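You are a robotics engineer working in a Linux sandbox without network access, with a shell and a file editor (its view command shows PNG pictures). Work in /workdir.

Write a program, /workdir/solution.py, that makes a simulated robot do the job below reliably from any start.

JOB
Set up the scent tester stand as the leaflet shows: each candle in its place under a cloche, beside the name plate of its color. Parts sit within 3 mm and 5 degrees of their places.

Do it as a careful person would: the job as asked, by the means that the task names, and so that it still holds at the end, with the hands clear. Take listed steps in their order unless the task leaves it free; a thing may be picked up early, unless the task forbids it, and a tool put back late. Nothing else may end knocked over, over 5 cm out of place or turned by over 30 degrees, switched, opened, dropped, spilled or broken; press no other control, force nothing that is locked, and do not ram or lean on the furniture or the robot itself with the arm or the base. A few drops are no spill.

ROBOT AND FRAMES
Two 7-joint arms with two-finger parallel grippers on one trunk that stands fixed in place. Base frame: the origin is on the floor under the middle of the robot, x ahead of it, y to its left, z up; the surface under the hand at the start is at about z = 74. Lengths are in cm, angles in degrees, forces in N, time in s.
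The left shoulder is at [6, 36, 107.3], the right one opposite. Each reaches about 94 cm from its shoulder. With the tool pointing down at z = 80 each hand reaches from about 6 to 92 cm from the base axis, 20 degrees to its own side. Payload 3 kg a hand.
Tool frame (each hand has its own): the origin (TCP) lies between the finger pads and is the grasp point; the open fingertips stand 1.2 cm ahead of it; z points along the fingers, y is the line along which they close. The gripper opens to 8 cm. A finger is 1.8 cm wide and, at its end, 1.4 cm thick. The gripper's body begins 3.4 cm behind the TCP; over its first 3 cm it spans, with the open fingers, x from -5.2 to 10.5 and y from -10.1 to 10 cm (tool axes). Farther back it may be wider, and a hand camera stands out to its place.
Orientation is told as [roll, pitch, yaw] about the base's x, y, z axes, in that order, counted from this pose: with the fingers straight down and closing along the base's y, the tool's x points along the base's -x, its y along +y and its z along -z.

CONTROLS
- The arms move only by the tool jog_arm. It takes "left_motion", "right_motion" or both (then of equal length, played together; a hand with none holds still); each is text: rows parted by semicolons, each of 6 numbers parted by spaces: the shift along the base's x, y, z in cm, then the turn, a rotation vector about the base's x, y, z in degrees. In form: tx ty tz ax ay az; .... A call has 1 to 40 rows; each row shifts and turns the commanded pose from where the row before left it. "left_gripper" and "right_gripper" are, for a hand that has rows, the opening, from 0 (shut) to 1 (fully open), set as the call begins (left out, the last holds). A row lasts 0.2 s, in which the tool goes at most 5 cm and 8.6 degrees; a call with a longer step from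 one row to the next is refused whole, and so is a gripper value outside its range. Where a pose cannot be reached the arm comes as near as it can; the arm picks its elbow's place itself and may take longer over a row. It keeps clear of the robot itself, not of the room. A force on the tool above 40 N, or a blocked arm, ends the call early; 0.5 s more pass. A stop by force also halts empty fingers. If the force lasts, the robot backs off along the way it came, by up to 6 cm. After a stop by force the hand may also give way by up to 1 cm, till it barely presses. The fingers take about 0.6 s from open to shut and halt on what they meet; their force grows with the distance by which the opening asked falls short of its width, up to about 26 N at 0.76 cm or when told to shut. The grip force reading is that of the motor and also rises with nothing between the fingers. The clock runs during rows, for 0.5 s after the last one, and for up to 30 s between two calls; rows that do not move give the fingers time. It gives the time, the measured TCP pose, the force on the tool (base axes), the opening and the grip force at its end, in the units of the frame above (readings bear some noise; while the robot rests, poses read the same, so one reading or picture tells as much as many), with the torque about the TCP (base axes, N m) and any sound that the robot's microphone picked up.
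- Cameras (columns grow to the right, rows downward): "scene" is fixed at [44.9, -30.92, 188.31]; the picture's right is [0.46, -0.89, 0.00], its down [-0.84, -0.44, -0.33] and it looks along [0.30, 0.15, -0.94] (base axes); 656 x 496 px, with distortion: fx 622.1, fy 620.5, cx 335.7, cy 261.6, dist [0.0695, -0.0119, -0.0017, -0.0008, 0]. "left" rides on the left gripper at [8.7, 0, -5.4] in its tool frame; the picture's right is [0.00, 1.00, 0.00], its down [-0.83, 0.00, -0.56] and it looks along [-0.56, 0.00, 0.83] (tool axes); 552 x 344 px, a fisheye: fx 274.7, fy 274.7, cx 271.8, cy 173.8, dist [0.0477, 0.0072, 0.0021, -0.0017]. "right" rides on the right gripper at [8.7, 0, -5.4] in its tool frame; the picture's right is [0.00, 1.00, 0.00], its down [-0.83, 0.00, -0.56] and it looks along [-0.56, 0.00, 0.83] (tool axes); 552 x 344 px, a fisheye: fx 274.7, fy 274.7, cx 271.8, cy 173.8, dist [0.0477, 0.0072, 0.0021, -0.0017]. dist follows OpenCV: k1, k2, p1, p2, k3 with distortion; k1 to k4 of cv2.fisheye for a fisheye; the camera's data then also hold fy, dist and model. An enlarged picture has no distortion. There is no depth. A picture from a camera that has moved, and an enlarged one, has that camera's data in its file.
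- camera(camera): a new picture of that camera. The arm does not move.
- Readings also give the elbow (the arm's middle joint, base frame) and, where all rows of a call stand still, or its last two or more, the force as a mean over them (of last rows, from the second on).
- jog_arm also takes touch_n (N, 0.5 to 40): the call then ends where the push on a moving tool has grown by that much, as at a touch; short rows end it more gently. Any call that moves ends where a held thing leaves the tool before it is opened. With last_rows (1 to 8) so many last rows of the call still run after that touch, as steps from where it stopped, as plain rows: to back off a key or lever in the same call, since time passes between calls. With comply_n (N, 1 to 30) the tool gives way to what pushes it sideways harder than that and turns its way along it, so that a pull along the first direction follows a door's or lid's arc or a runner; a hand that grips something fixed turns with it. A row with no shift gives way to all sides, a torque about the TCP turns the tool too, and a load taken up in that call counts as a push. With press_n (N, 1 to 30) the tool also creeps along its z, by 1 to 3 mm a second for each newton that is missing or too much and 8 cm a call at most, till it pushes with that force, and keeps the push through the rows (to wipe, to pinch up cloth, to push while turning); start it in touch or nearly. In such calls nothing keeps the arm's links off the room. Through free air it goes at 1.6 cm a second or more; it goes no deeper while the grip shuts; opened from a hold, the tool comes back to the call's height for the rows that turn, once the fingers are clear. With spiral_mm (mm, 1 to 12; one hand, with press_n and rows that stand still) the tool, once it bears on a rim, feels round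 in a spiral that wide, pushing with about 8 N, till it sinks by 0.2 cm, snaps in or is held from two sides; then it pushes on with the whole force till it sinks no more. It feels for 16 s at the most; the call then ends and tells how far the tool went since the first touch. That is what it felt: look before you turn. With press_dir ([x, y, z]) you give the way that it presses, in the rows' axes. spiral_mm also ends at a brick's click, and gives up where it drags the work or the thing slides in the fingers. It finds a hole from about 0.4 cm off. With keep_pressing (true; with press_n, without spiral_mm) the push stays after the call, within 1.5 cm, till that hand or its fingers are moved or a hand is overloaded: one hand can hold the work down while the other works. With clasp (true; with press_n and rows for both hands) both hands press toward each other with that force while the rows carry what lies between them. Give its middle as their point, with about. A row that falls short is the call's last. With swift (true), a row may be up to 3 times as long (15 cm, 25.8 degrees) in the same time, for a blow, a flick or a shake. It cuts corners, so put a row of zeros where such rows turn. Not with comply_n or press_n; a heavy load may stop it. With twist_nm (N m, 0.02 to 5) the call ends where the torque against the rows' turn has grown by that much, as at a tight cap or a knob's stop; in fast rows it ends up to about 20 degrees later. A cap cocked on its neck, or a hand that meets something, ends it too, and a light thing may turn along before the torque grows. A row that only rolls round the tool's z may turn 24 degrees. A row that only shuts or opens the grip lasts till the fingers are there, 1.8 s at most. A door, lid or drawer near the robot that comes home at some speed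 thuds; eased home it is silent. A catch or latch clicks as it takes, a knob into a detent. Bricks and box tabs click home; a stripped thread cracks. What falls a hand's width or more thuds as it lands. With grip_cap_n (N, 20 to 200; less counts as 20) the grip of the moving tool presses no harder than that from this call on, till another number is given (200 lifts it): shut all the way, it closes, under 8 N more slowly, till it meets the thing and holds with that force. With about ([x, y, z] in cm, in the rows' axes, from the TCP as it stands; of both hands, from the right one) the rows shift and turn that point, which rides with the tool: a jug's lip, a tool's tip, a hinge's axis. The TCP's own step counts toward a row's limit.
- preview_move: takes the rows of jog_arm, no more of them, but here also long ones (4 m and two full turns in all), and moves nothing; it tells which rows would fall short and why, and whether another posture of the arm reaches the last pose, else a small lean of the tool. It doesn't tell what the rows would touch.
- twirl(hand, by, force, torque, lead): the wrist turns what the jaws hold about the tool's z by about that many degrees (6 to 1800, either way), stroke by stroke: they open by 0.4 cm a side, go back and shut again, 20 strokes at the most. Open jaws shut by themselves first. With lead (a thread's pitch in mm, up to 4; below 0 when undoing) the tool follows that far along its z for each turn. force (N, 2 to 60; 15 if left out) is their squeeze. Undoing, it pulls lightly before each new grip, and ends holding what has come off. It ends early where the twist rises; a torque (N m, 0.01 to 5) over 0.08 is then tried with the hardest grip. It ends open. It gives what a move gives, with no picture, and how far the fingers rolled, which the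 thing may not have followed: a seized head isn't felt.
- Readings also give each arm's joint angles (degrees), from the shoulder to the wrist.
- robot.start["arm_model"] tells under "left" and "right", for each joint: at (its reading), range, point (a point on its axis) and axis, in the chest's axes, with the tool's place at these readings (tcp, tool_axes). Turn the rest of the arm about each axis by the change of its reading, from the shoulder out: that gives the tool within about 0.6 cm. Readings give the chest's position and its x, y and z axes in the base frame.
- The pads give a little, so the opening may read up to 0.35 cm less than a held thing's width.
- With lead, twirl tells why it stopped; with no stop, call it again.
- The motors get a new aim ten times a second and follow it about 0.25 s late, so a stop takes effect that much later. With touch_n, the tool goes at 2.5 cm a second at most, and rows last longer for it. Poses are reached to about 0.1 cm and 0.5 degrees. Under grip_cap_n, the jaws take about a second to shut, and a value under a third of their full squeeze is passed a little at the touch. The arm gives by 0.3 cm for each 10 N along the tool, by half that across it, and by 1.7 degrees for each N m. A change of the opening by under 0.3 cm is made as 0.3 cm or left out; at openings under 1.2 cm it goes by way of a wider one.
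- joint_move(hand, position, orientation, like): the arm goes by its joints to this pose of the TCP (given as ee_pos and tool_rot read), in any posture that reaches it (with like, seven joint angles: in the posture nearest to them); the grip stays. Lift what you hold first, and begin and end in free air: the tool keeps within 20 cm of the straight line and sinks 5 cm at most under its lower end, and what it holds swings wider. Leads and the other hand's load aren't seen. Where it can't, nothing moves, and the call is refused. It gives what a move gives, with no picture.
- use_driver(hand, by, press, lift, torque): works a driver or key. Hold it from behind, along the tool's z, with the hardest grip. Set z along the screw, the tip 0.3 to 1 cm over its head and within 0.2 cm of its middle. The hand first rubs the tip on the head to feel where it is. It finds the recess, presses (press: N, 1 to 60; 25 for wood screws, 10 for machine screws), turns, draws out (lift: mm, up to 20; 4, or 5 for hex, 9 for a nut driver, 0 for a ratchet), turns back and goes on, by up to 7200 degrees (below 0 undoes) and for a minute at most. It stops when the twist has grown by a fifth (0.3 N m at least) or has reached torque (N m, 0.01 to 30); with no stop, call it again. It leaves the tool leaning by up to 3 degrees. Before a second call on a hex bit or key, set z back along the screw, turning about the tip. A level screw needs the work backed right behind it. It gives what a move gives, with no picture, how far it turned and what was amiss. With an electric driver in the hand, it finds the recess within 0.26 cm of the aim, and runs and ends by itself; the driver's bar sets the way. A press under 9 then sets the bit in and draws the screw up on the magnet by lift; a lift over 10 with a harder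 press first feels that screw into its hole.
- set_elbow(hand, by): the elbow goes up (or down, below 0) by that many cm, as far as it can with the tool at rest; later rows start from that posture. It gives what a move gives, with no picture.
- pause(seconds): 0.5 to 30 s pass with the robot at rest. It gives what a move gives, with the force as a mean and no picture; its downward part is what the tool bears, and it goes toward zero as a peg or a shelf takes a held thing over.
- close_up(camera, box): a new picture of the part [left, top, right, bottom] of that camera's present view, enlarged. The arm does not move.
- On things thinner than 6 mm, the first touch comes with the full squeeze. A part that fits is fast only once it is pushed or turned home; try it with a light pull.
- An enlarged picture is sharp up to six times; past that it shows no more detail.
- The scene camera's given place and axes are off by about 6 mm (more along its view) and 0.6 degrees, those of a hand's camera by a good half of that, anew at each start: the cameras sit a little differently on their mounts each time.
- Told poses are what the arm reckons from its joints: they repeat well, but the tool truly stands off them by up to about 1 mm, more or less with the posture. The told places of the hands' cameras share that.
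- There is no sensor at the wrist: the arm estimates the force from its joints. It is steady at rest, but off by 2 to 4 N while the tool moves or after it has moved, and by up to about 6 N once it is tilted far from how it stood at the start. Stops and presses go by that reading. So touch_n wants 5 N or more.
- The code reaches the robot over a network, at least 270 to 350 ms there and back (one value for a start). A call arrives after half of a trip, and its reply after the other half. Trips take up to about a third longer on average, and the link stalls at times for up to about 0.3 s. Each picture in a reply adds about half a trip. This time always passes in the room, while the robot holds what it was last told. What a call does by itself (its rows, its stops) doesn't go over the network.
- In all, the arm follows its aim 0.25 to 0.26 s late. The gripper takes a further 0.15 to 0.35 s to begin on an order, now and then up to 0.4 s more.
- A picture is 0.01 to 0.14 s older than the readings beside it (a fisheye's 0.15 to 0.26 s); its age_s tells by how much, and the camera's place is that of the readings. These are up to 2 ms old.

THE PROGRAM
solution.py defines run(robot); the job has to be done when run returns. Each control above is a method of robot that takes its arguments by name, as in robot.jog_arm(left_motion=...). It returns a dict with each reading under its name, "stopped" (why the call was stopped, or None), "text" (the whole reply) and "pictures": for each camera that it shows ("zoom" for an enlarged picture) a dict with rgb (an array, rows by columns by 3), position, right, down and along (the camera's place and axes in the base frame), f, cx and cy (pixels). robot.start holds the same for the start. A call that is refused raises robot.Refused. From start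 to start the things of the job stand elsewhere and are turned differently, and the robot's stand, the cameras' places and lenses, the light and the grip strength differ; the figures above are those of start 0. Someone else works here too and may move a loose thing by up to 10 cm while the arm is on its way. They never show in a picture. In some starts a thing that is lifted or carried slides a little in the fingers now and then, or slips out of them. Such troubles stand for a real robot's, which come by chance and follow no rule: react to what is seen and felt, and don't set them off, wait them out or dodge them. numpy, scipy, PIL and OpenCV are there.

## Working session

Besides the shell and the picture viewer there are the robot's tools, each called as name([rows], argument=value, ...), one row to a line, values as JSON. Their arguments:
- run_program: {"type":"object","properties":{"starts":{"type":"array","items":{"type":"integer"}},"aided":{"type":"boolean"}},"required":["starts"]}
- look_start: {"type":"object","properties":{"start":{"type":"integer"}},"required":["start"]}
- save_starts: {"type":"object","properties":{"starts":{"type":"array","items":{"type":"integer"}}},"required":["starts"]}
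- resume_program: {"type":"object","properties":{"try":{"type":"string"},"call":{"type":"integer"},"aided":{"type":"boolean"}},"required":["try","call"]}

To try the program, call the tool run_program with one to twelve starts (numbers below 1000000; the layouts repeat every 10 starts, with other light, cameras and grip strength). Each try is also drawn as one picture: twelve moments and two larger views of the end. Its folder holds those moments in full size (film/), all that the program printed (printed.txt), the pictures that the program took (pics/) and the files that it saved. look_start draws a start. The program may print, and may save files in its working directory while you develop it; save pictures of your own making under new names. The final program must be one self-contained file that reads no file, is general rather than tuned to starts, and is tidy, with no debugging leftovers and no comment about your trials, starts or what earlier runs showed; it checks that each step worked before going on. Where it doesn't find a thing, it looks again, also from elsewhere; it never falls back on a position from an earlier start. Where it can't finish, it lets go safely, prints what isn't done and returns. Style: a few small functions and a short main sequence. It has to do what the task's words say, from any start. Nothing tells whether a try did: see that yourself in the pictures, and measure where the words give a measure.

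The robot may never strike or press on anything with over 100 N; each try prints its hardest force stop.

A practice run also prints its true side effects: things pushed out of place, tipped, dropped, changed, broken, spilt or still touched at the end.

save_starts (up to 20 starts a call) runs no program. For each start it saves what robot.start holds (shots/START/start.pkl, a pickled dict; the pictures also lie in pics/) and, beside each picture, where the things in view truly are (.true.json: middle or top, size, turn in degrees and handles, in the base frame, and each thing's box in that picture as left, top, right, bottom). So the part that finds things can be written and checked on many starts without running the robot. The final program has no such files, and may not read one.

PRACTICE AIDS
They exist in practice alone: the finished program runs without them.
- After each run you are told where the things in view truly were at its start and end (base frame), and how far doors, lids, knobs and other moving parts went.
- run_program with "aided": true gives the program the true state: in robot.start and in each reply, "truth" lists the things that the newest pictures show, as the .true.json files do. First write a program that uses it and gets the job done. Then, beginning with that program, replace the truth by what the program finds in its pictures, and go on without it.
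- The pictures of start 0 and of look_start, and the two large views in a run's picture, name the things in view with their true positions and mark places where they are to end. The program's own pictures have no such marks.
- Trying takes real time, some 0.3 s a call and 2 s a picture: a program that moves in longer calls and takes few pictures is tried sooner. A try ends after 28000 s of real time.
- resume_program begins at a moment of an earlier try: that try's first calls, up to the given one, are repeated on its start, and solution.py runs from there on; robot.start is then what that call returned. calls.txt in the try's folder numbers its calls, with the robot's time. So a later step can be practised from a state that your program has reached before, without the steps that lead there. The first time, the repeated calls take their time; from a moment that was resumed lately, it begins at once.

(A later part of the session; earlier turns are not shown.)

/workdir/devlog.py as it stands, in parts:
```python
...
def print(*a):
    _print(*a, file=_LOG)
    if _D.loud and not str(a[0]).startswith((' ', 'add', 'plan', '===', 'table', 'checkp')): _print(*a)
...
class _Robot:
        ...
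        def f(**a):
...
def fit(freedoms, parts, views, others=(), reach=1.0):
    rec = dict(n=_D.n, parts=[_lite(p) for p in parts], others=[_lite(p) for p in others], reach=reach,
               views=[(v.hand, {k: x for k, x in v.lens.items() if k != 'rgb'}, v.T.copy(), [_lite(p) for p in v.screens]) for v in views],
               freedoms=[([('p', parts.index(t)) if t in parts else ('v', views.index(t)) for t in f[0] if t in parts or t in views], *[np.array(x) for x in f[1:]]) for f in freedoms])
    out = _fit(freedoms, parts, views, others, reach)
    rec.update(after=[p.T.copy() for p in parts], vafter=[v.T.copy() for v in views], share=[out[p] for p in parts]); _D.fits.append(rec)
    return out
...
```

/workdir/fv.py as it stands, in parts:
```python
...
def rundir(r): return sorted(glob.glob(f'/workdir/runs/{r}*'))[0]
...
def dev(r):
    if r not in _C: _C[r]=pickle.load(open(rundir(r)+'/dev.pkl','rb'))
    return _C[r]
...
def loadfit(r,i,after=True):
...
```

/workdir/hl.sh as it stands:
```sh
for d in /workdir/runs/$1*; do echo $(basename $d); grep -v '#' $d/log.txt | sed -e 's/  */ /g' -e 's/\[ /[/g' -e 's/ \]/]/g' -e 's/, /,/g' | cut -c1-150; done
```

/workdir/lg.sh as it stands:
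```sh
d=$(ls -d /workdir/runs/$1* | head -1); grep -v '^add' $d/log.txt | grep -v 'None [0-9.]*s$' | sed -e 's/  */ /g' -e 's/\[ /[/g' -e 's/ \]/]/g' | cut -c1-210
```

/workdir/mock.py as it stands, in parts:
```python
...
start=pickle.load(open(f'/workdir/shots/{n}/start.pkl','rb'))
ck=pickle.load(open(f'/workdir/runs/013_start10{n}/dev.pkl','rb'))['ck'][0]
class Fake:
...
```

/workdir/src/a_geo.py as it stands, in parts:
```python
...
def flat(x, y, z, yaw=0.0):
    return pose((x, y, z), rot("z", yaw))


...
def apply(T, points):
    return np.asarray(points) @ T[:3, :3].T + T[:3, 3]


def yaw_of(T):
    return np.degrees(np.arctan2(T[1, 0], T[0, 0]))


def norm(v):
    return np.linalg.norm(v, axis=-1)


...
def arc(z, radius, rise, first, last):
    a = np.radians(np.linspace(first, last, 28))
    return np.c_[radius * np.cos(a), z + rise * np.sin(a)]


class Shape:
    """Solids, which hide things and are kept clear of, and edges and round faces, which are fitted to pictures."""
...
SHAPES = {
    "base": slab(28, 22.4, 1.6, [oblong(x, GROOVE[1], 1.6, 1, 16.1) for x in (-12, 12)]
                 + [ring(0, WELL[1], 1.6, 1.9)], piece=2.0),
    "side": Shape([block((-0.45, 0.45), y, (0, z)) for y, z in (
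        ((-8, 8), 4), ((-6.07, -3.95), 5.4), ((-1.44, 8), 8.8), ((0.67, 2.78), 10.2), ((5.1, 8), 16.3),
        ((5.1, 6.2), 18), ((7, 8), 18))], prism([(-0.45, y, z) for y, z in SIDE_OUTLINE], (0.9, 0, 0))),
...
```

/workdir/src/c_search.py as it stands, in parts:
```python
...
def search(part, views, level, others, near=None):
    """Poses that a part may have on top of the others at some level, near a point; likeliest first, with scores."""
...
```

```bash
cd /workdir
sh lg.sh 032_start201 | grep -v 'jog' | awk '/step 17/{f=1} f' | cut -c1-170 | sed -e 's/dyaw=[^ ]* //' | head -90
```

```text
=== step 17 install cloche call 411 t=1072 cpu=139
plan cloche ->[63.88 -1.73 79.78] right cost 2.18 (0.0, 1.54, 0.0, 0.0, 5.05, 0.0, 0.0) tool0 [62.86 -35.48 80.19 -0.02 -0.03 -0.16] tool1 [63.84 -1.73 86.03 -0.13 -0.3 2
 #414 f150 refit cloche at [62.96 -35.46 73.92 0.05 -0.04 -90.06] moved [0.1 0.02 0.1] sh 0.53 dT=[0.16 0.04 -0.03] tilt=0
 err True [0.1 0.02 -0.02 -0.02 -0.02 0.1]
 #414 f151 refit cloche at [71.31 -38.61 73.96 -0.05 0.04 -89.06] moved [-0.01 0.12 0.69] sh 0.53 dT=[8.52 -3.11 0.01] tilt=0
 #419 f152 measure cloche at [62.79 -35.4 80.03 -1.17 1.1 0.23] moved [-0.12 -0.01 0.09 -1.18 1.1 0.04] sh 0.76 gap 1.44 dT=[0.05 0.17 -0.02] tilt=1
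 #424 f153 measure cloche at [63.83 -1.87 84.92 -0.45 -0.2 29.46] moved [-0.08 -0.16 0.1 -0.24 -0.14 0.01] sh 0.76 0.56 0.71 gap 1.44 dT=[-0.09 0.04 0.07] tilt=1
 err False [-0.02 -0.22 2.18 -0.34 -0.09 -0.28]
 #427 f154 measure cloche at [63.92 -1.64 82.68 0.19 -2.84 29.41] moved [0.04 0.03 -0.08 1.41 -2. -0.05] sh 0.76 0.52 0.72 gap 1.44 dT=[-0.11 -0.03 -0.07] tilt=1
 err True [0.02 -0.01 -0.04 1.5 -2.05 -0.34]
 #431 f155 measure cloche at [63.94 -1.66 79.6 -0.59 -0.08 29.98] moved [0.01 -0.03 -0.15 -0.55 -0.02 0.06] sh 0.80 0.57 0.69 gap 1.44 dT=[-0.18 -0.03 -0.15] til
 err True [0.02 -0.04 -0.14 -0.53 -0.03 0.09]
 #435 f156 measure cloche at [64.14 -1.59 79.66 1.89 -0.39 -90.11] moved [0.21 0.03 -0.09 -0.44 -1.54 0.01] sh 0.65 0.52 0.56 gap 2.34 dT=[0.03 0.03 0.] tilt=0
 err False [0.26 0.06 -0.04 -0.48 -1.5 0.16]
Trying again: the cloche does not sit right.
 #445 f159 refit cup at [59.06 16.06 73.95 0.02 0.01 44.92] moved [0.06 0.01 -0.08] sh 0.61
 #445 FOUND cloche [64.16 -1.59 79.48 0.43 -0.45 -89.08] [0.67, 0.07] dT=[0.14 0.03 -0.17] tilt=0
plan cloche ->[63.88 -1.65 79.7] right cost 2.18 (0.0, 1.54, 0.0, 0.0, 5.05, 0.0, 0.0) tool0 [64.11 -1.54 85.73 -0.6 -0.15 30.92] tool1 [63.84 -1.66 85.95 -0.12 -0.37 29.
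 #447 f160 refit cloche at [64.29 -1.53 79.47 0.43 -0.44 -89.33] moved [0.13 0.07 -0.25] sh 0.73 dT=[0.27 0.1 -0.18] tilt=0
 err True [0.13 0.07 -0.01 0.01 -0. -0.25]
 #447 f161 refit cup at [59.07 16. 73.95 0.01 -0.01 45.14] moved [0.07 -0.06 0.14] sh 0.51
 #451 STOP stopped in row 11 (right hand): the held thing left the tool; the commanded pose is now th [64.27, -1.47, 91.73] [0.1, -0.8, -0.2]
Trying again: the cloche is not in the fingers.
 #461 f164 refit cup at [59.05 16.04 73.95 0.01 0. 44.95] moved [0.05 -0.01 -0.05] sh 0.61
 #461 FOUND cloche [64.27 -1.82 79.58 0.68 0.25 -89.42] [0.37, 0.69] dT=[0.13 0.07 -0.07] tilt=0
plan cloche ->[63.88 -1.65 79.7] right cost 2.18 (0.0, 1.54, 0.0, 0.0, 5.05, 0.0, 0.0) tool0 [64.2 -1.85 85.83 -0.12 -0.71 30.58] tool1 [63.84 -1.66 85.95 -0.12 -0.37 29.
 #463 f165 refit cloche at [64.27 -1.83 79.58 0.68 0.24 -89.31] moved [0. -0.01 0.11] sh 0.64 dT=[0.14 0.06 -0.07] tilt=0
 err True [0. -0.01 -0. -0.02 -0.01 0.11]
 #463 f166 refit cup at [59.04 15.98 73.95 0. -0.01 45.09] moved [0.04 -0.07 0.09] sh 0.52
 #468 f167 measure cloche at [64.11 -1.84 85.79 -0.15 0.61 30.58] moved [-0.19 -0.06 0.24 -0.76 1.19 -0.02] sh 0.76 gap 1.44 dT=[0.04 0.08 0.04] tilt=0
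 #472 f168 measure cloche at [63.78 -1.71 84.68 0.28 -0.67 29.82] moved [-0.07 -0.04 -0.01 0.52 -0.25 0.05] sh 0.75 0.59 0.71 gap 1.44 dT=[-0.05 0.06 0.03] tilt=
 err False [-0.1 -0.04 1.93 0.49 -0.12 0.14]
 #475 f169 measure cloche at [63.88 -1.69 82.71 0.03 -0.47 29.84] moved [0.02 -0.02 0.01 0.23 -0.09 0.03] sh 0.76 0.50 0.71 gap 1.44 dT=[-0.04 -0. 0.06] tilt=1
 err True [0.02 0.03 -0.07 0.22 -0.1 0.25]
 #479 f170 measure cloche at [63.88 -1.73 79.83 -0.32 0.2 29.62] moved [-0.03 -0.01 0.07 -0.45 0.29 -0.02] sh 0.79 0.58 0.66 gap 1.44 dT=[-0.12 -0.01 0.08] tilt=
 err True [-0. 0. 0.03 -0.4 0.26 -0.05]
 #483 f171 measure cloche at [64.03 -1.8 79.68 1.35 -1.52 -90.31] moved [0.15 -0.06 -0.12 -1.56 -1.1 0.03] sh 0.67 0.48 0.59 gap 2.34 dT=[-0.05 -0.01 0.03] tilt=
 err False [0.16 -0.12 -0.03 -1.58 -1.1 -0.03]
Trying again: the cloche does not sit right.
 #493 f174 refit cup at [59.07 16.03 73.95 0.01 -0. 45.03] moved [0.07 -0.02 0.03] sh 0.56
 #493 FOUND cloche [64.1 -1.65 79.49 0.38 -0.31 -89.84] [0.63, 0.63] dT=[0.08 0.06 -0.16] tilt=0
plan cloche ->[63.87 -1.68 79.71] right cost 2.18 (0.0, 1.54, 0.0, 0.0, 5.05, 0.0, 0.0) tool0 [64.06 -1.62 85.74 -0.46 -0.18 30.16] tool1 [63.85 -1.68 85.96 -0.08 -0.24 2
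 #495 f175 refit cloche at [64.1 -1.65 79.48 0.39 -0.31 -89.74] moved [-0.01 0.01 0.1] sh 0.69 dT=[0.08 0.07 -0.17] tilt=0
 err True [-0.01 0.01 -0.01 -0. -0. 0.1]
 #495 f176 refit cup at [58.97 15.96 73.95 0.01 -0.01 45.1] moved [-0.03 -0.09 0.1] sh 0.53
 #499 STOP stopped in row 5 (right hand): the held thing left the tool; the commanded pose is now the [63.99, -1.6, 87.87] [1.1, -0.6, 1.6]
Trying again: the cloche is not in the fingers.
 #509 f179 refit cup at [59.05 16.02 73.95 0.01 -0. 45.02] moved [0.05 -0.03 0.02] sh 0.56
 #509 FOUND cloche [63.98 -1.66 79.26 0.69 0.24 -89.79] [0.48, 0.64] dT=[0.14 0.03 -0.39] tilt=0
plan cloche ->[63.87 -1.68 79.71] right cost 2.18 (0.0, 1.54, 0.0, 0.0, 5.05, 0.0, 0.0) tool0 [63.91 -1.69 85.51 -0.14 -0.72 30.21] tool1 [63.85 -1.68 85.96 -0.08 -0.24 2
 #511 f180 refit cloche at [64.11 -1.54 79.27 0.69 0.24 -89.53] moved [0.13 0.12 0.26] sh 0.66 dT=[0.28 0.15 -0.38] tilt=0
 err True [0.13 0.12 0.01 -0. -0. 0.26]
 #511 f181 refit cup at [59.06 16.05 73.95 0.01 -0.01 45.08] moved [0.06 -0. 0.08] sh 0.53
 #516 f182 measure cloche at [63.85 -1.45 85.39 0.44 1.89 30.49] moved [-0.22 0.03 0.14 -0.63 2.52 -0.02] sh 0.73 gap 1.45 dT=[0.26 0.18 -0.26] tilt=1
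 #520 f183 measure cloche at [63.55 -1.76 84.81 0.84 -0.45 30.05] moved [-0.34 -0.08 0.18 0.73 0.14 0.08] sh 0.73 0.52 0.71 gap 1.45 dT=[-0.05 0.09 -0.04] tilt=2
 err False [-0.31 -0.08 2.06 0.92 0.22 0.31]
 #523 f184 measure cloche at [63.86 -1.67 82.86 0.29 -3.26 29.81] moved [-0.01 -0.02 0.05 2.1 -2.38 0.23] sh 0.75 0.49 0.74 gap 1.45 dT=[-0.2 -0.07 0.01] tilt=1
 err True [-0.03 -0.06 0.14 1.85 -2.51 0.1]
 #527 f185 measure cloche at [63.91 -1.63 79.85 -0.45 2.2 29.74] moved [0. -0.01 0.08 -1.25 1.88 -0.08] sh 0.81 0.64 0.70 gap 1.45 dT=[-0.09 0.05 0.1] tilt=2
 err True [0.02 0.02 0.1 -1.55 1.92 0.03]
 #531 f186 measure cloche at [64.09 -1.6 79.66 1.98 -0.09 -90.27] moved [0.19 0.05 -0.09 -0.17 -1.75 0.01] sh 0.66 0.56 0.58 gap 2.35 dT=[-0.02 0.01 0.01] tilt=0
 err False [0.21 0.04 -0.03 -0.18 -1.69 0.16]
Trying again: the cloche does not sit right.
 #541 f189 refit cup at [59.06 16.05 73.95 0.01 0. 44.92] moved [0.06 -0.01 -0.08] sh 0.61
 #541 FOUND cloche [64.13 -1.55 79.56 0.51 0.03 -89.24] [0.65, 0.63] dT=[0.1 0.05 -0.09] tilt=0
plan cloche ->[63.88 -1.64 79.69] right cost 2.18 (0.0, 1.54, 0.0, 0.0, 5.05, 0.0, 0.0) tool0 [64.08 -1.55 85.81 -0.23 -0.46 30.76] tool1 [63.85 -1.65 85.94 -0.07 -0.29 2
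 #543 f190 refit cloche at [64.21 -1.52 79.54 0.53 0.02 -89.24] moved [0.08 0.03 0.] sh 0.65 dT=[0.18 0.08 -0.11] tilt=0
 err True [0.08 0.03 -0.02 -0.01 -0.01 0.]
 #543 f191 refit cup at [59.06 16.02 73.95 0.01 -0.01 45.11] moved [0.06 -0.03 0.11] sh 0.52
 #548 f192 measure cloche at [63.96 -1.62 85.74 -0.82 1.07 30.88] moved [-0.22 -0.18 0.2 -1.56 1.01 -0.01] sh 0.80 gap 1.44 dT=[-0.01 0.15 -0.01] tilt=1
 #552 f193 measure cloche at [63.8 -1.72 84.68 -0.15 -0.36 29.51] moved [-0.08 -0.03 0.1 0.26 -0.11 0.01] sh 0.75 0.52 0.72 gap 1.44 dT=[-0.02 -0.02 0.03] tilt=1
 err False [-0.09 -0.1 1.97 -0.01 -0.13 -0.17]
 #555 f194 measure cloche at [63.91 -1.63 82.77 0.51 -1.6 29.5] moved [0.01 0.02 -0.04 1.19 -0.76 0.01] sh 0.71 0.52 0.74 gap 1.44 dT=[-0.05 -0. 0.02] tilt=1
 err True [0.02 -0.01 0.05 1.15 -0.87 -0.17]
 #559 f195 measure cloche at [63.93 -1.57 79.8 -0.12 0.44 29.89] moved [-0.01 0.02 0.07 -0.74 0.43 -0.01] sh 0.81 0.60 0.64 gap 1.44 dT=[-0.05 0.05 0.05] tilt=0
 err True [0.02 0.12 0.02 -0.31 0.64 0.15]
 #563 f196 measure cloche at [64.04 -1.55 79.67 1.13 0.83 -90.28] moved [0.13 0.14 -0.11 0.84 -0.83 -0.03] sh 0.65 0.50 0.58 gap 2.34 dT=[-0.02 0.01 0.01] tilt=0
 err False [0.16 0.11 -0.02 0.78 -0.81 0.03]
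Trying again: the cloche does not sit right.
 #573 f199 refit cup at [59.06 16.05 73.95 0.01 -0. 44.95] moved [0.06 -0. -0.05] sh 0.59
 #573 FOUND cloche [64.14 -1.55 79.46 0.42 -0.45 -89.55] [0.64, 0.63] dT=[0.12 0.07 -0.19] tilt=0
plan cloche ->[63.88 -1.66 79.68] right cost 2.18 (0.0, 1.54, 0.0, 0.0, 5.05, 0.0, 0.0) tool0 [64.1 -1.5 85.71 -0.6 -0.14 30.45] tool1 [63.84 -1.66 85.93 -0.12 -0.31 29.6
 #575 f200 refit cloche at [64.21 -1.52 79.45 0.42 -0.46 -89.74] moved [0.07 0.04 -0.19] sh 0.67 dT=[0.18 0.11 -0.2] tilt=0
 err True [0.07 0.04 -0.01 -0.01 -0.01 -0.19]
 #575 f201 refit cup at [59.04 15.98 73.95 0.01 -0.01 45.13] moved [0.04 -0.07 0.13] sh 0.54
 #580 f202 measure cloche at [64.21 -1.52 85.35 -0.13 0.21 30.08] moved [-0.01 0.05 -0.17 0.24 0.73 -0.02] sh 0.66 gap 1.44 dT=[0.22 0.09 -0.4] tilt=0
 #584 f203 measure cloche at [63.54 -1.74 84.97 0.26 0.38 29.69] moved [-0.33 -0.05 0.41 -0.18 0.9 0.11] sh 0.73 0.52 0.72 gap 1.44 dT=[-0.04 0.06 -0.08] tilt=1
 err False [-0.33 -0.07 2.25 -0.04 0.78 0.02]
 #587 f204 measure cloche at [63.87 -1.61 82.76 0.6 -0.66 29.69] moved [0.02 0.06 0.03 0.92 -0.33 0.02] sh 0.73 0.52 0.75 gap 1.44 dT=[-0.04 0.05 0.01] tilt=1
 err True [-0.01 0.02 0.03 0.76 0.03 0.06]
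```

```bash
cd /workdir && for r in 207 208; do echo "##### $r"; sh lg.sh 032_start$r | grep -v '^ err' | grep -B5 -A3 'held up\|not in the' | cut -c1-200 | sed -e 's/dyaw=[^ ]* //'; done
```

```text
##### 207
 #252 jog l [84.63, 7.05, 78.38] F [-0.1, 0.3, -0.4] gap 4.36 18.2
 #254 f103 measure pink plate at [84.69 7.03 80.63 0.12 -0.01 -90.16] moved [0.1 -0.02 0.1 -0.5 -0.02 -0.21] sh 0.77 gap 4.36
 #258 f104 measure pink plate at [70.67 -21.82 86.92 -0.46 -0.95 -90.11] moved [-0.13 -0.03 0.05 -0.37 0.28 0.34] sh 0.79 0.40 0.73 gap 4.36
 #259 jog l [70.85, -21.82, 88.75] F [-0.1, -0.2, 1.8] gap 3.2 0.1
 #259 STOP stopped in row 6 (left hand): the held thing left the tool; the commanded pose is now the [70.85, -21.82, 88.75] [-0.1, -0.2, 1.8]
Trying again: the pink plate is not in the fingers.
 #269 f107 refit cloche at [71.58 -46.19 73.91 0.01 -0.01 -91.22] moved [0.12 -0.05 -0.35] sh 0.52 dT=[11.68 2.41 -0.04] tilt=0
 #269 f108 refit cloche at [60.05 -38.61 73.9 0.09 0.02 -90.9] moved [-0.02 -0.13 -0.31] sh 0.61 dT=[0.05 -0.11 -0.05] tilt=0
 #269 FOUND pink plate [70.39 -22.05 84.62 2.48 2.34 -90.4] [0.64, 0.12]
--
plan yellow plate ->[70.67 -16.42 83.7] left cost 5.73 (90.0, 4.4, 0.0, 0.0, 3.45, 3.0, 0.7) tool0 [79.1 6.91 79.33 -0.06 -18.04 0.08] tool1 [70.68 -16.41 88.57 -0.13 -17.9 -0.99] 0.1s
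 #294 f115 refit yellow plate at [79.48 7.1 74.44 0.06 -0.06 -90.01] moved [0.38 0.19 -0.08] sh 0.71 dT=[0.18 -0. -0.16] tilt=0
 #296 jog l [79.47, 7.1, 79.36] F [0.2, -0.5, 0.1] gap 5.15 0.1
 #297 jog l [79.47, 7.1, 79.37] F [0.0, -0.7, -0.2] gap 4.3 17.8
 #299 f116 measure yellow plate at [79.52 7.12 80.52 0.01 0.04 -89.59] moved [0.05 0.02 0.04 0.14 0.09 -0.06] sh 0.73 gap 4.3 dT=[0.22 0.02 -0.08] tilt=0
Trying again: the left hand was held up on its way.
 #303 f117 measure yellow plate at [79.42 7.08 79.56 -0.19 -0.16 -89.65] moved [-0.07 -0.02 0.07 -0.2 0.2 -0.06] sh 0.72 gap 4.3 dT=[0.13 0.08 -0.04] tilt=0
 #305 jog l [79.45, 7.1, 79.36] F [-1.0, 0.7, 0.5] gap 4.3 17.9
 #305 STOP stopped in row 18 (left hand): the force on the tool changed by as much as was asked; the [79.45, 7.1, 79.36] [-1.0, 0.7, 0.5]
##### 208
plan cup ->[58.3 -19.03 74.53] right cost 1.93 (0.0, 3.6, 0.0, 0.0, 1.2, 0.0, 0.0) tool0 [72.29 -69.25 76.36 0. -0.01 -29.87] tool1 [58.3 -19.03 76.93 0.01 0. -0.84] 0.3s
 #583 f193 refit cup at [72.18 -69.09 73.97 0.03 -0.02 -89.86] moved [-0.11 0.16 0.01] sh 0.74
 #585 jog r [72.18, -69.08, 76.42] F [-0.6, 0.5, -0.6] gap 4.38 0.0
 #586 jog r [72.19, -69.09, 76.43] F [-0.4, 0.5, -0.6] gap 3.5 16.7
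 #588 f194 measure cup at [72.12 -69.02 80.07 0.08 2.52 -29.93] moved [-0.02 0.06 0.1 1.09 1.94 -0.03] sh 0.72 gap 3.5
Trying again: the left hand was held up on its way.
 #596 f195 measure cup at [72.15 -69.15 78.94 0.31 0.06 -89.53] moved [0.02 -0.07 0.07 0.24 -0.23 0.] sh 0.68 gap 3.5
 #598 jog r [72.27, -69.01, 76.48] F [-0.3, 0.3, -1.0] gap 3.5 21.9
 #598 STOP stopped in row 18 (right hand): the force on the tool changed by as much as was asked; the [72.27, -69.01, 76.48] [-0.3, 0.3, -1.0]
```

```bash
cd /workdir && sh lg.sh 032_start207 | grep -v '^ err' | awk '/#269 FOUND/{f=1} /step 12/{f=0} f' | grep -v 'refit c' | cut -c1-190 | sed -e 's/dyaw=[^ ]* //' | head -60; sed -n '299,303p' runs/032_start207/calls.txt; grep -n "^59[0-3] \|^58[89] " runs/032_start208/calls.txt
```

```text
 #269 FOUND pink plate [70.39 -22.05 84.62 2.48 2.34 -90.4] [0.64, 0.12]
plan pink plate ->[70.74 -21.82 83.64] right cost 2.01 (90.0, 4.4, 0.0, 0.0, 2.4, 0.0, 0.0) tool0 [70.22 -22.21 88.43 2.39 -20.47 -0.83] tool1 [70.75 -21.82 87.46 0.02 -17.94 -0.38] 0.0s
 #271 f109 refit pink plate at [70.36 -22.02 84.62 2.47 2.29 -89.04] moved [-0.03 0.04 1.36] sh 0.60
 #273 jog r [70.2, -22.17, 88.47] F [-2.5, 0.1, 1.1] gap 5.2 0.0
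 #274 jog r [70.2, -22.17, 88.47] F [-2.4, 0.1, 1.1] gap 4.3 17.9
 #276 f110 measure pink plate at [70.61 -22.11 89.85 2.19 2.22 -89.45] moved [0.28 -0.08 -0.79 0.06 0.13 -0.45] sh 0.78 gap 4.3
 #280 f111 measure pink plate at [70.79 -21.78 86.9 -1.64 0.75 -90.53] moved [-0.02 0.01 -0.05 0.54 1.92 -0.03] sh 0.75 0.40 0.75 gap 4.3
 #281 jog r [70.2, -21.87, 89.56] F [-2.0, 0.4, 0.6] gap 4.3 17.5
 #283 f112 measure pink plate at [70.54 -21.99 84.92 -0.55 0.1 -91.5] moved [-0.03 0.04 0.02 0.19 0.31 -0.48] sh 0.76 0.43 0.75 gap 4.3
 #285 jog r [70.23, -21.86, 88.41] F [-3.5, -0.6, 6.2] gap 4.3 17.7
 #287 f113 measure pink plate at [70.54 -21.98 83.78 -2.13 -0.19 -90.93] moved [-0.1 0. 0.01 -0.17 2.38 0.1] sh 0.74 0.44 0.75 gap 4.3
 #291 f114 measure pink plate at [70.57 -22.01 83.72 -0.18 0.29 -90.84] moved [-0.02 0. 0.01 0.42 0.01 0.19] sh 0.78 0.37 0.76 gap 5.2
=== step 11 install yellow plate call 291 t=754 cpu=110
plan yellow plate ->[70.67 -16.42 83.7] left cost 5.73 (90.0, 4.4, 0.0, 0.0, 3.45, 3.0, 0.7) tool0 [79.1 6.91 79.33 -0.06 -18.04 0.08] tool1 [70.68 -16.41 88.57 -0.13 -17.9 -0.99] 0.1s
 #294 f115 refit yellow plate at [79.48 7.1 74.44 0.06 -0.06 -90.01] moved [0.38 0.19 -0.08] sh 0.71 dT=[0.18 -0. -0.16] tilt=0
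 #296 jog l [79.47, 7.1, 79.36] F [0.2, -0.5, 0.1] gap 5.15 0.1
 #297 jog l [79.47, 7.1, 79.37] F [0.0, -0.7, -0.2] gap 4.3 17.8
 #299 f116 measure yellow plate at [79.52 7.12 80.52 0.01 0.04 -89.59] moved [0.05 0.02 0.04 0.14 0.09 -0.06] sh 0.73 gap 4.3 dT=[0.22 0.02 -0.08] tilt=0
Trying again: the left hand was held up on its way.
 #303 f117 measure yellow plate at [79.42 7.08 79.56 -0.19 -0.16 -89.65] moved [-0.07 -0.02 0.07 -0.2 0.2 -0.06] sh 0.72 gap 4.3 dT=[0.13 0.08 -0.04] tilt=0
 #305 jog l [79.45, 7.1, 79.36] F [-1.0, 0.7, 0.5] gap 4.3 17.9
 #305 STOP stopped in row 18 (left hand): the force on the tool changed by as much as was asked; the [79.45, 7.1, 79.36] [-1.0, 0.7, 0.5]
 #316 f120 refit green candle at [59.46 6.5 73.9 -0.01 0. -89.74] moved [0.12 0.08 -0.07] sh 0.57 dT=[0.16 0.1 -0.1] tilt=0
 #316 f122 refit pink candle at [62.3 -0.56 73.96 -0.03 0.02 -90.12] moved [0. -0.07 -0.04] sh 0.54 dT=[0.1 0.04 -0.04] tilt=0
 #316 FOUND yellow plate [79.54 7.04 74.47 2.22 -0.39 -90.01] [0.65, 0.65, 0.63, 0.67] dT=[0.16 0.05 -0.13] tilt=0
plan yellow plate ->[70.67 -16.42 83.7] left cost 5.73 (90.0, 4.4, 0.0, 0.0, 3.45, 3.0, 0.7) tool0 [79.35 7.07 79.34 -0.4 -20.22 0.06] tool1 [70.68 -16.41 88.57 -0.13 -17.9 -0.99] 0.1s
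 #318 f124 refit yellow plate at [79.62 7.05 74.46 2.25 -0.34 -90.52] moved [0.08 0.01 -0.51] sh 0.71 dT=[0.24 0.06 -0.14] tilt=0
 #320 jog l [79.45, 7.08, 79.32] F [-0.4, -0.4, 0.6] gap 5.18 0.1
 #321 jog l [79.46, 7.07, 79.3] F [-1.0, 0.1, 0.5] gap 4.34 17.8
 #323 f125 measure yellow plate at [79.46 7.09 80.59 1.91 -0.14 -90.51] moved [-0.14 0.04 0.16 0.05 0.29 -0.04] sh 0.67 gap 4.34 dT=[0.09 -0.01 -0.02] tilt=0
 #327 f126 measure yellow plate at [70.57 -16.37 86.99 -1.16 -0.54 -91.74] moved [-0.13 0.06 0.06 0.01 1.27 -0.61] sh 0.73 0.36 0.75 gap 4.34 dT=[0.11 0.04 -0.01] tilt=2
 #328 jog l [70.85, -16.44, 89.63] F [-0.6, 0.2, 0.8] gap 4.34 17.6
 #330 f127 measure yellow plate at [70.65 -16.4 84.95 -0.62 -0.5 -90.99] moved [-0.04 -0.03 -0.01 -0.44 0.36 -0.31] sh 0.82 0.31 0.74 gap 4.34 dT=[0.07 0.02 0.05] tilt=1
 #332 jog l [70.79, -16.54, 89.16] F [0.3, 0.4, 2.7] gap 4.34 18.0
 #334 f128 measure yellow plate at [70.6 -16.48 84.46 -0.7 -0.28 -90.94] moved [-0.04 -0.03 -0.02 -0.24 0.67 0.08] sh 0.81 0.41 0.77 gap 4.34 dT=[0.02 0.03 0.06] tilt=1
 #338 f129 measure yellow plate at [70.61 -16.48 83.72 0.07 -0.04 -90.98] moved [-0.03 -0.02 0.06 -0.22 -0.1 -0.19] sh 0.78 0.28 0.76 gap 5.24 dT=[0. 0.02 0.02] tilt=0
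299 778.3 s camera
300 782.5 s jog_arm
301 784.0 s jog_arm
302 787.8 s jog_arm
303 788.1 s camera
588:588 1632.8 s camera
589:589 1642.0 s jog_arm
590:590 1646.4 s jog_arm
591:591 1651.3 s jog_arm
592:592 1653.7 s jog_arm
593:593 1659.0 s jog_arm
```

```bash
cd /workdir && cat > stat.py <<'EOF'
"""stat.py RUNGLOB: large in-hand moves, stops and retries"""
import sys,glob,re,numpy as np
for d in sorted(glob.glob('/workdir/runs/'+sys.argv[1]+'*')):
    print('##',d.split('/')[-1]); step=''; n=0
    for l in open(d+'/log.txt'):
        l=re.sub(' +',' ',l).replace('[ ','[').replace(' ]',']').strip()
        if l.startswith('==='): step=' '.join(l.split()[2:6]); n=0
        m=re.search(r'measure (.*) at \[(.*?)\] moved \[(.*?)\] sh (.*?) gap',l)
        if m:
            v=np.array(m[3].split(),float); n+=1
            if np.linalg.norm(v[:3])>.5 or np.linalg.norm(v[3:])>6 or float(m[4].split()[0])<.42: print('  ',step,f'm{n}',l.split()[0],'z',m[2].split()[2],'moved',v,'sh',m[4])
            if n==7: print('  ',step,'many measures')
        elif 'Trying' in l or 'Not fin' in l or 'left the tool' in l or 'FOUND' in l or 'MISS' in l or ('STOP' in l and 'changed by as much' not in l): print('  ',step,l[:150])
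EOF
python stat.py 032 | grep -v '17 install cloche.*\(FOUND\|sit right\)'
```

```text
## 032_start201
   2 put_aside header call m1 #67 z 85.45 moved [ 0.59 -0.21 -1.51 -5.35  0.34 -2.1 ] sh 0.76
   2 put_aside header call m2 #70 z 78.96 moved [ 0.06 -0.4  -0.9  -3.87  0.03 -0.05] sh 0.70
   8 install green plate m4 #212 z 79.55 moved [ 0.06 -0.02  0.56  0.01 -0.9  -0.62] sh 0.66 0.67 0.77
   8 install green plate many measures
   17 install cloche call #451 STOP stopped in row 11 (right hand): the held thing left the tool; the commanded pose is now th [64.27, -1.47, 91.73] [0.1, -0.8, -0.2]
   17 install cloche call Trying again: the cloche is not in the fingers.
   17 install cloche call many measures
   17 install cloche call #499 STOP stopped in row 5 (right hand): the held thing left the tool; the commanded pose is now the [63.99, -1.6, 87.87] [1.1, -0.6, 1.6]
   17 install cloche call Trying again: the cloche is not in the fingers.
   17 install cloche call m22 #584 z 84.97 moved [-0.33 -0.05  0.41 -0.18  0.9   0.11] sh 0.73 0.52 0.72
   17 install cloche call Not finished: the cloche could not be moved. In place: base, side, side, tier, tier, header, green plate, purple plate, pink plate, yellow plate, gree
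## 032_start204
   2 put_aside header call m1 #68 z 85.37 moved [ 0.59 -0.23 -1.52 -6.4   0.36 -2.2 ] sh 0.75
## 032_start207
   2 put_aside header call m1 #54 z 85.92 moved [ 0.17 -0.14 -0.82 -3.71  0.13 -1.18] sh 0.70
   3 install side call m1 #68 z 80.14 moved [ 0.43 -0.08 -0.26  0.01 -0.09  0.07] sh 0.49
   3 install side call m2 #73 z 76.87 moved [-0.49 -0.   -1.16 -0.02  3.16  0.11] sh 0.74 0.78
   9 install purple plate m2 #215 z 81.74 moved [ 0.01  0.46 -0.47  0.52  0.03  0.1 ] sh 0.81 0.58 0.78
   9 install purple plate many measures
   10 install pink plate #259 STOP stopped in row 6 (left hand): the held thing left the tool; the commanded pose is now the [70.85, -21.82, 88.75] [-0.1, -0.2, 1.8]
   10 install pink plate Trying again: the pink plate is not in the fingers.
   10 install pink plate #269 FOUND pink plate [70.39 -22.05 84.62 2.48 2.34 -90.4] [0.64, 0.12]
   10 install pink plate m3 #276 z 89.85 moved [ 0.28 -0.08 -0.79  0.06  0.13 -0.45] sh 0.78
   10 install pink plate many measures
   11 install yellow plate Trying again: the left hand was held up on its way.
   11 install yellow plate #316 FOUND yellow plate [79.54 7.04 74.47 2.22 -0.39 -90.01] [0.65, 0.65, 0.63, 0.67] dT=[0.16 0.05 -0.13] dyaw=-0.0 tilt=0
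   11 install yellow plate many measures
   17 install cloche call many measures
   19 install cloche call Trying again: the cloche does not sit right.
   19 install cloche call #598 FOUND cloche [70.72 -10.81 84.44 0.11 0.44 -92.23] [0.67, 0.05] dT=[0.11 0.06 -0.01] dyaw=0.0 tilt=0
   19 install cloche call many measures
## 032_start208
   2 put_aside header call m1 #81 z 85.27 moved [ 0.59 -0.23 -1.57 -6.62  0.41 -2.37] sh 0.77
   2 put_aside header call m2 #84 z 79.32 moved [ 0.01 -0.11 -0.55 -2.52  0.04  0.02] sh 0.76
   10 install pink plate many measures
   16 install cloche call m1 #421 z 79.52 moved [ 0.35  0.09 -0.4   0.45 -0.5   0.08] sh 0.73
   16 install cloche call m2 #425 z 85.3 moved [-0.38 -0.2   0.48 -0.19  0.    0.04] sh 0.76 0.75 0.81
   17 install cloche call m1 #444 z 79.47 moved [ 0.38  0.12 -0.44  0.82  1.15  0.06] sh 0.72
   17 install cloche call m2 #448 z 85.11 moved [-0.28 -0.29  0.42 -1.14 -0.24  0.13] sh 0.75 0.56 0.70
   17 install cloche call many measures
   19 install cloche call Trying again: the cloche does not sit right.
   19 install cloche call #558 FOUND cloche [71.12 -10.95 84.45 0.72 -0.01 -91.45] [0.65, 0.07] dT=[0.18 -0.05 0.] dyaw=0.0 tilt=0
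   19 install cloche call many measures
   20 install cup call Trying again: the left hand was held up on its way.
   20 install cup call #609 FOUND cup [72.41 -68.92 74.17 3.69 0.14 -90.] [0.76, 0.76]
   20 install cup call many measures
```

```bash
cd /workdir && python fv.py 032_start201 155 156 && cat dv.py | head -60
```

```text
"""dev helpers"""
import pickle, json, glob, time, sys
import numpy as np, cv2
for f in sorted(glob.glob('/workdir/src/*.py')): exec(compile(open(f).read(),f,'exec'),globals())
import vt
np.set_printoptions(precision=3,suppress=True,linewidth=160)
def draw(view,parts,others=(),k=2,gain=1.5,box=None):
    im=np.clip(cv2.resize(view.lens['rgb'][:,:,::-1],None,fx=k,fy=k,interpolation=cv2.INTER_CUBIC)*float(gain),0,255).astype(np.uint8)
    S=Solids([*parts,*others,*view.screens])
    for p in parts:
        pc=outline(p,view.T[:3,3])
        if not len(pc): continue
        pc=pc[~S.hide(view.T[:3,3],pc.mean(1))]
        pc=np.stack([pc[:,0]*.8+pc[:,1]*.2,pc[:,0]*.2+pc[:,1]*.8],1)
        for a,b in np.clip((view.project(pc)+.5)*k-.5,-9999,9999):
            cv2.line(im,tuple((a*16).astype(int)),tuple((b*16).astype(int)),(255,255,0),1,cv2.LINE_AA,4)
    if box: im=im[box[1]*k:box[3]*k,box[0]*k:box[2]*k]
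    return im
def truth(n): return json.load(open(glob.glob(f'/workdir/shots/{n%10}/pics/*scene.true.json')[0]))
def tp(T): return np.r_[T[:3,3],Rotation.from_matrix(T[:3,:3]).as_euler('xyz',degrees=True)]
def ortho(v,T,O,U,V,ur,vr,s=60,gain=1.5,step=1):
    u=np.arange(ur[0],ur[1],1/s); w=np.arange(vr[1],vr[0],-1/s)
    P=apply(T,np.array(O,float)+u[None,:,None]*np.array(U,float)+w[:,None,None]*np.array(V,float))
    m=v.project(P).astype(np.float32)
    im=cv2.remap(v.lens['rgb'][:,:,::-1].copy(),m[...,0],m[...,1],cv2.INTER_CUBIC)
    im=np.clip(im*float(gain),0,255).astype(np.uint8)
    for a in np.arange(np.ceil(ur[0]),ur[1],step):
        x=int(round((a-ur[0])*s)); cv2.putText(im,f'{a:g}',(x-5,12),0,0.4,(0,255,255),1)
        for b in np.arange(np.ceil(vr[0]),vr[1],step):
            y=int(round((vr[1]-b)*s)); cv2.drawMarker(im,(x,y),(255,255,0),cv2.MARKER_CROSS,4,1)
    for b in np.arange(np.ceil(vr[0]),vr[1],step): cv2.putText(im,f'{b:g}',(0,int((vr[1]-b)*s)+4),0,0.4,(0,255,255),1)
    return im
def tpart(n,name,kind,k=0):
    t=[t for t in truth(n)['things'] if name in t['name']][k]
    return Part(kind,flat(*t['centre'][:2],t['foot_top_z'][0]-.08,t['yaw']))
def dimfit(make,p0,sig,cases,reach=.4,iters=4,slop=(.06,.06,.06,.05,.05,.05)):
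    """cases: list of (parts[(part,spread)], views, others). shape params fitted jointly; returns params"""
    p=np.array(p0,float)
    for it in range(iters):
        sh=make(p); d=[]
        for k in range(len(p)):
            q=p.copy(); q[k]+=1e-4; s2=make(q)
            d.append((np.r_[s2.pieces.mean(1),s2.skin[0]]-np.r_[sh.pieces.mean(1),sh.skin[0]])/1e-4)
        d=np.array(d); mids=np.r_[sh.pieces.mean(1),sh.skin[0]]
        cols=len(p)+sum(6*len(c[0])+6*len(c[1]) for c in cases); rows=[]; at=len(p); upd=[]
        for parts,views,others in cases:
            for part,_ in parts: part.shape=sh
            pa={part:at+6*i for i,(part,_) in enumerate(parts)}; at+=6*len(parts)
            upd+=[(part,pa[part],np.array(s)) for part,s in parts]
            for v in views:
                S=Solids([*[a for a,_ in parts],*others,*v.screens])
                for part,spread in parts:
                    m,a,o,s=find_edges(v,part,S,reach)
                    if not len(m): continue
                    J=np.zeros((len(m),cols)); T=part.T
                    idx=norm(apply(inv(T),m)[:,None]-mids).argmin(1)
                    J[:,:len(p)]=(d[:,idx]*(a@T[:3,:3])).sum(-1).T*sig
                    for TT,k,sp in((T,pa[part],np.array(spread)),(v.T,at,-np.array(slop))):
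                        J[:,k:k+6]=np.c_[a@TT[:3,:3],np.radians(np.cross(m-TT[:3,3],a))@TT[:3,:3]]*sp
                    rows.append((J,o,s))
```

View /workdir/tmp/a.png

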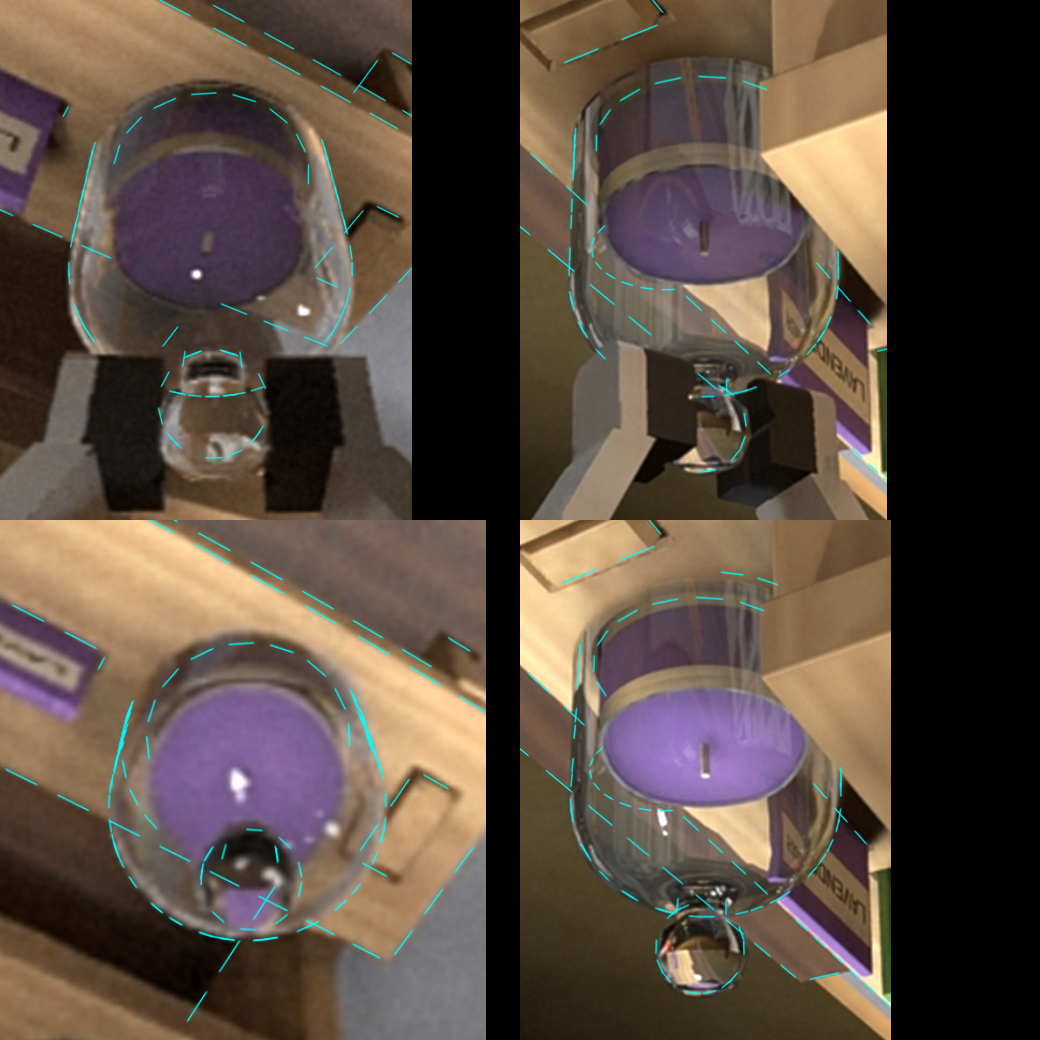

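```bash
cd /workdir && cat > ev.py <<'EOF'
"""offline re-evaluation of logged measure fits against truth"""
from fv import *
import re
def cases(run,kind):
    out=[]; k=0
    for l in open(rundir(run)+'/log.txt'):
        if 'jog' in l and 'gap' in l and float(l.split()[-1])>10 and k>=0 and l.split('gap')[0].count('[') and False: pass
        m=re.search(r'f(\d+) measure (.*?) at .* sh (.*) gap (\S+) dT=\[(.*?)\]',l)
        if m and kind in m[2]:
            d=np.array(m[5].split(),float); f=dev(run)['fits'][int(m[1])]
            if norm(d)>1.5: continue
            h=SHAPES[kind].solids[:,2]+SHAPES[kind].solids[:,5]; H={'cloche':6.5}.get(kind,h.max())
            out.append(dict(run=run,i=int(m[1]),true=apply(f['after'][0],[0,0,H/2])-d,H=H,two=len(f['views'])>1,held=len(f['freedoms'][0])==4-0 or float(m[4])<1.8,gap=float(m[4]),d=d))
    return out
def upright(T,H): c=apply(T,[0,0,H/2]); return flat(c[0],c[1],c[2]-H/2,yaw_of(T))
EOF
cat > t8.py <<'EOF'
from ev import *
C=[c for r in ('032_start201','032_start204','032_start207','032_start208') for c in cases(r,'cloche') if c['two']]
print(len(C))
base=SHAPES['cloche']
prof=np.r_[np.linspace((2.43, 0), (2.43, 2.7), 9), arc(2.95, 2.43, 1.9, 0, 80), arc(5.8, 0.77, 0.77, -55, 90)]
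noring=Shape(base.solids,(),prof,faint=.03)
for name,shape,tilt in (('asis',base,None),('tilt0',base,0.0),('tilt.5',base,.5),('noring tilt0',noring,0.),('noring 1',noring,1.)):
    E={True:[],False:[]}
    for c in C[::1]:
        fr,P,V,O,reach=loadfit(c['run'],c['i'],False); P[0].shape=shape; held=c['gap']<1.8
        if tilt is not None:
            P[0].T=upright(P[0].T,6.5); s=fr[0][1].copy(); s[3:5]=tilt; fr[0]=(fr[0][0],s,*fr[0][2:])
        fit(fr,P,V,O,reach); E[held].append(apply(P[0].T,[0,0,3.25])-c['true'])
    for h in E: e=np.array(E[h]); print(name,'held' if h else 'free',len(e),'mean',e.mean(0),'sd',e.std(0),'p90 xy',np.percentile(norm(e[:,:2]),90).round(3))
EOF
python t8.py
```

```text
83
asis held 63 mean [ 0.043 -0.037 -0.022] sd [0.136 0.057 0.072] p90 xy 0.248
asis free 20 mean [ 0.1   -0.022 -0.009] sd [0.104 0.053 0.077] p90 xy 0.225
tilt0 held 63 mean [ 0.053 -0.027 -0.028] sd [0.123 0.059 0.087] p90 xy 0.23
tilt0 free 20 mean [ 0.107 -0.035 -0.013] sd [0.092 0.057 0.091] p90 xy 0.262
tilt.5 held 63 mean [ 0.053 -0.03  -0.027] sd [0.131 0.057 0.088] p90 xy 0.254
tilt.5 free 20 mean [ 0.096 -0.027 -0.005] sd [0.092 0.048 0.079] p90 xy 0.213
noring tilt0 held 63 mean [ 0.053 -0.017 -0.098] sd [0.119 0.056 0.125] p90 xy 0.212
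noring tilt0 free 20 mean [ 0.117 -0.018 -0.05 ] sd [0.079 0.054 0.102] p90 xy 0.231
noring 1 held 63 mean [ 0.06  -0.017 -0.1  ] sd [0.132 0.058 0.129] p90 xy 0.211
noring 1 free 20 mean [ 0.11  -0.017 -0.028] sd [0.09  0.051 0.089] p90 xy 0.224
```

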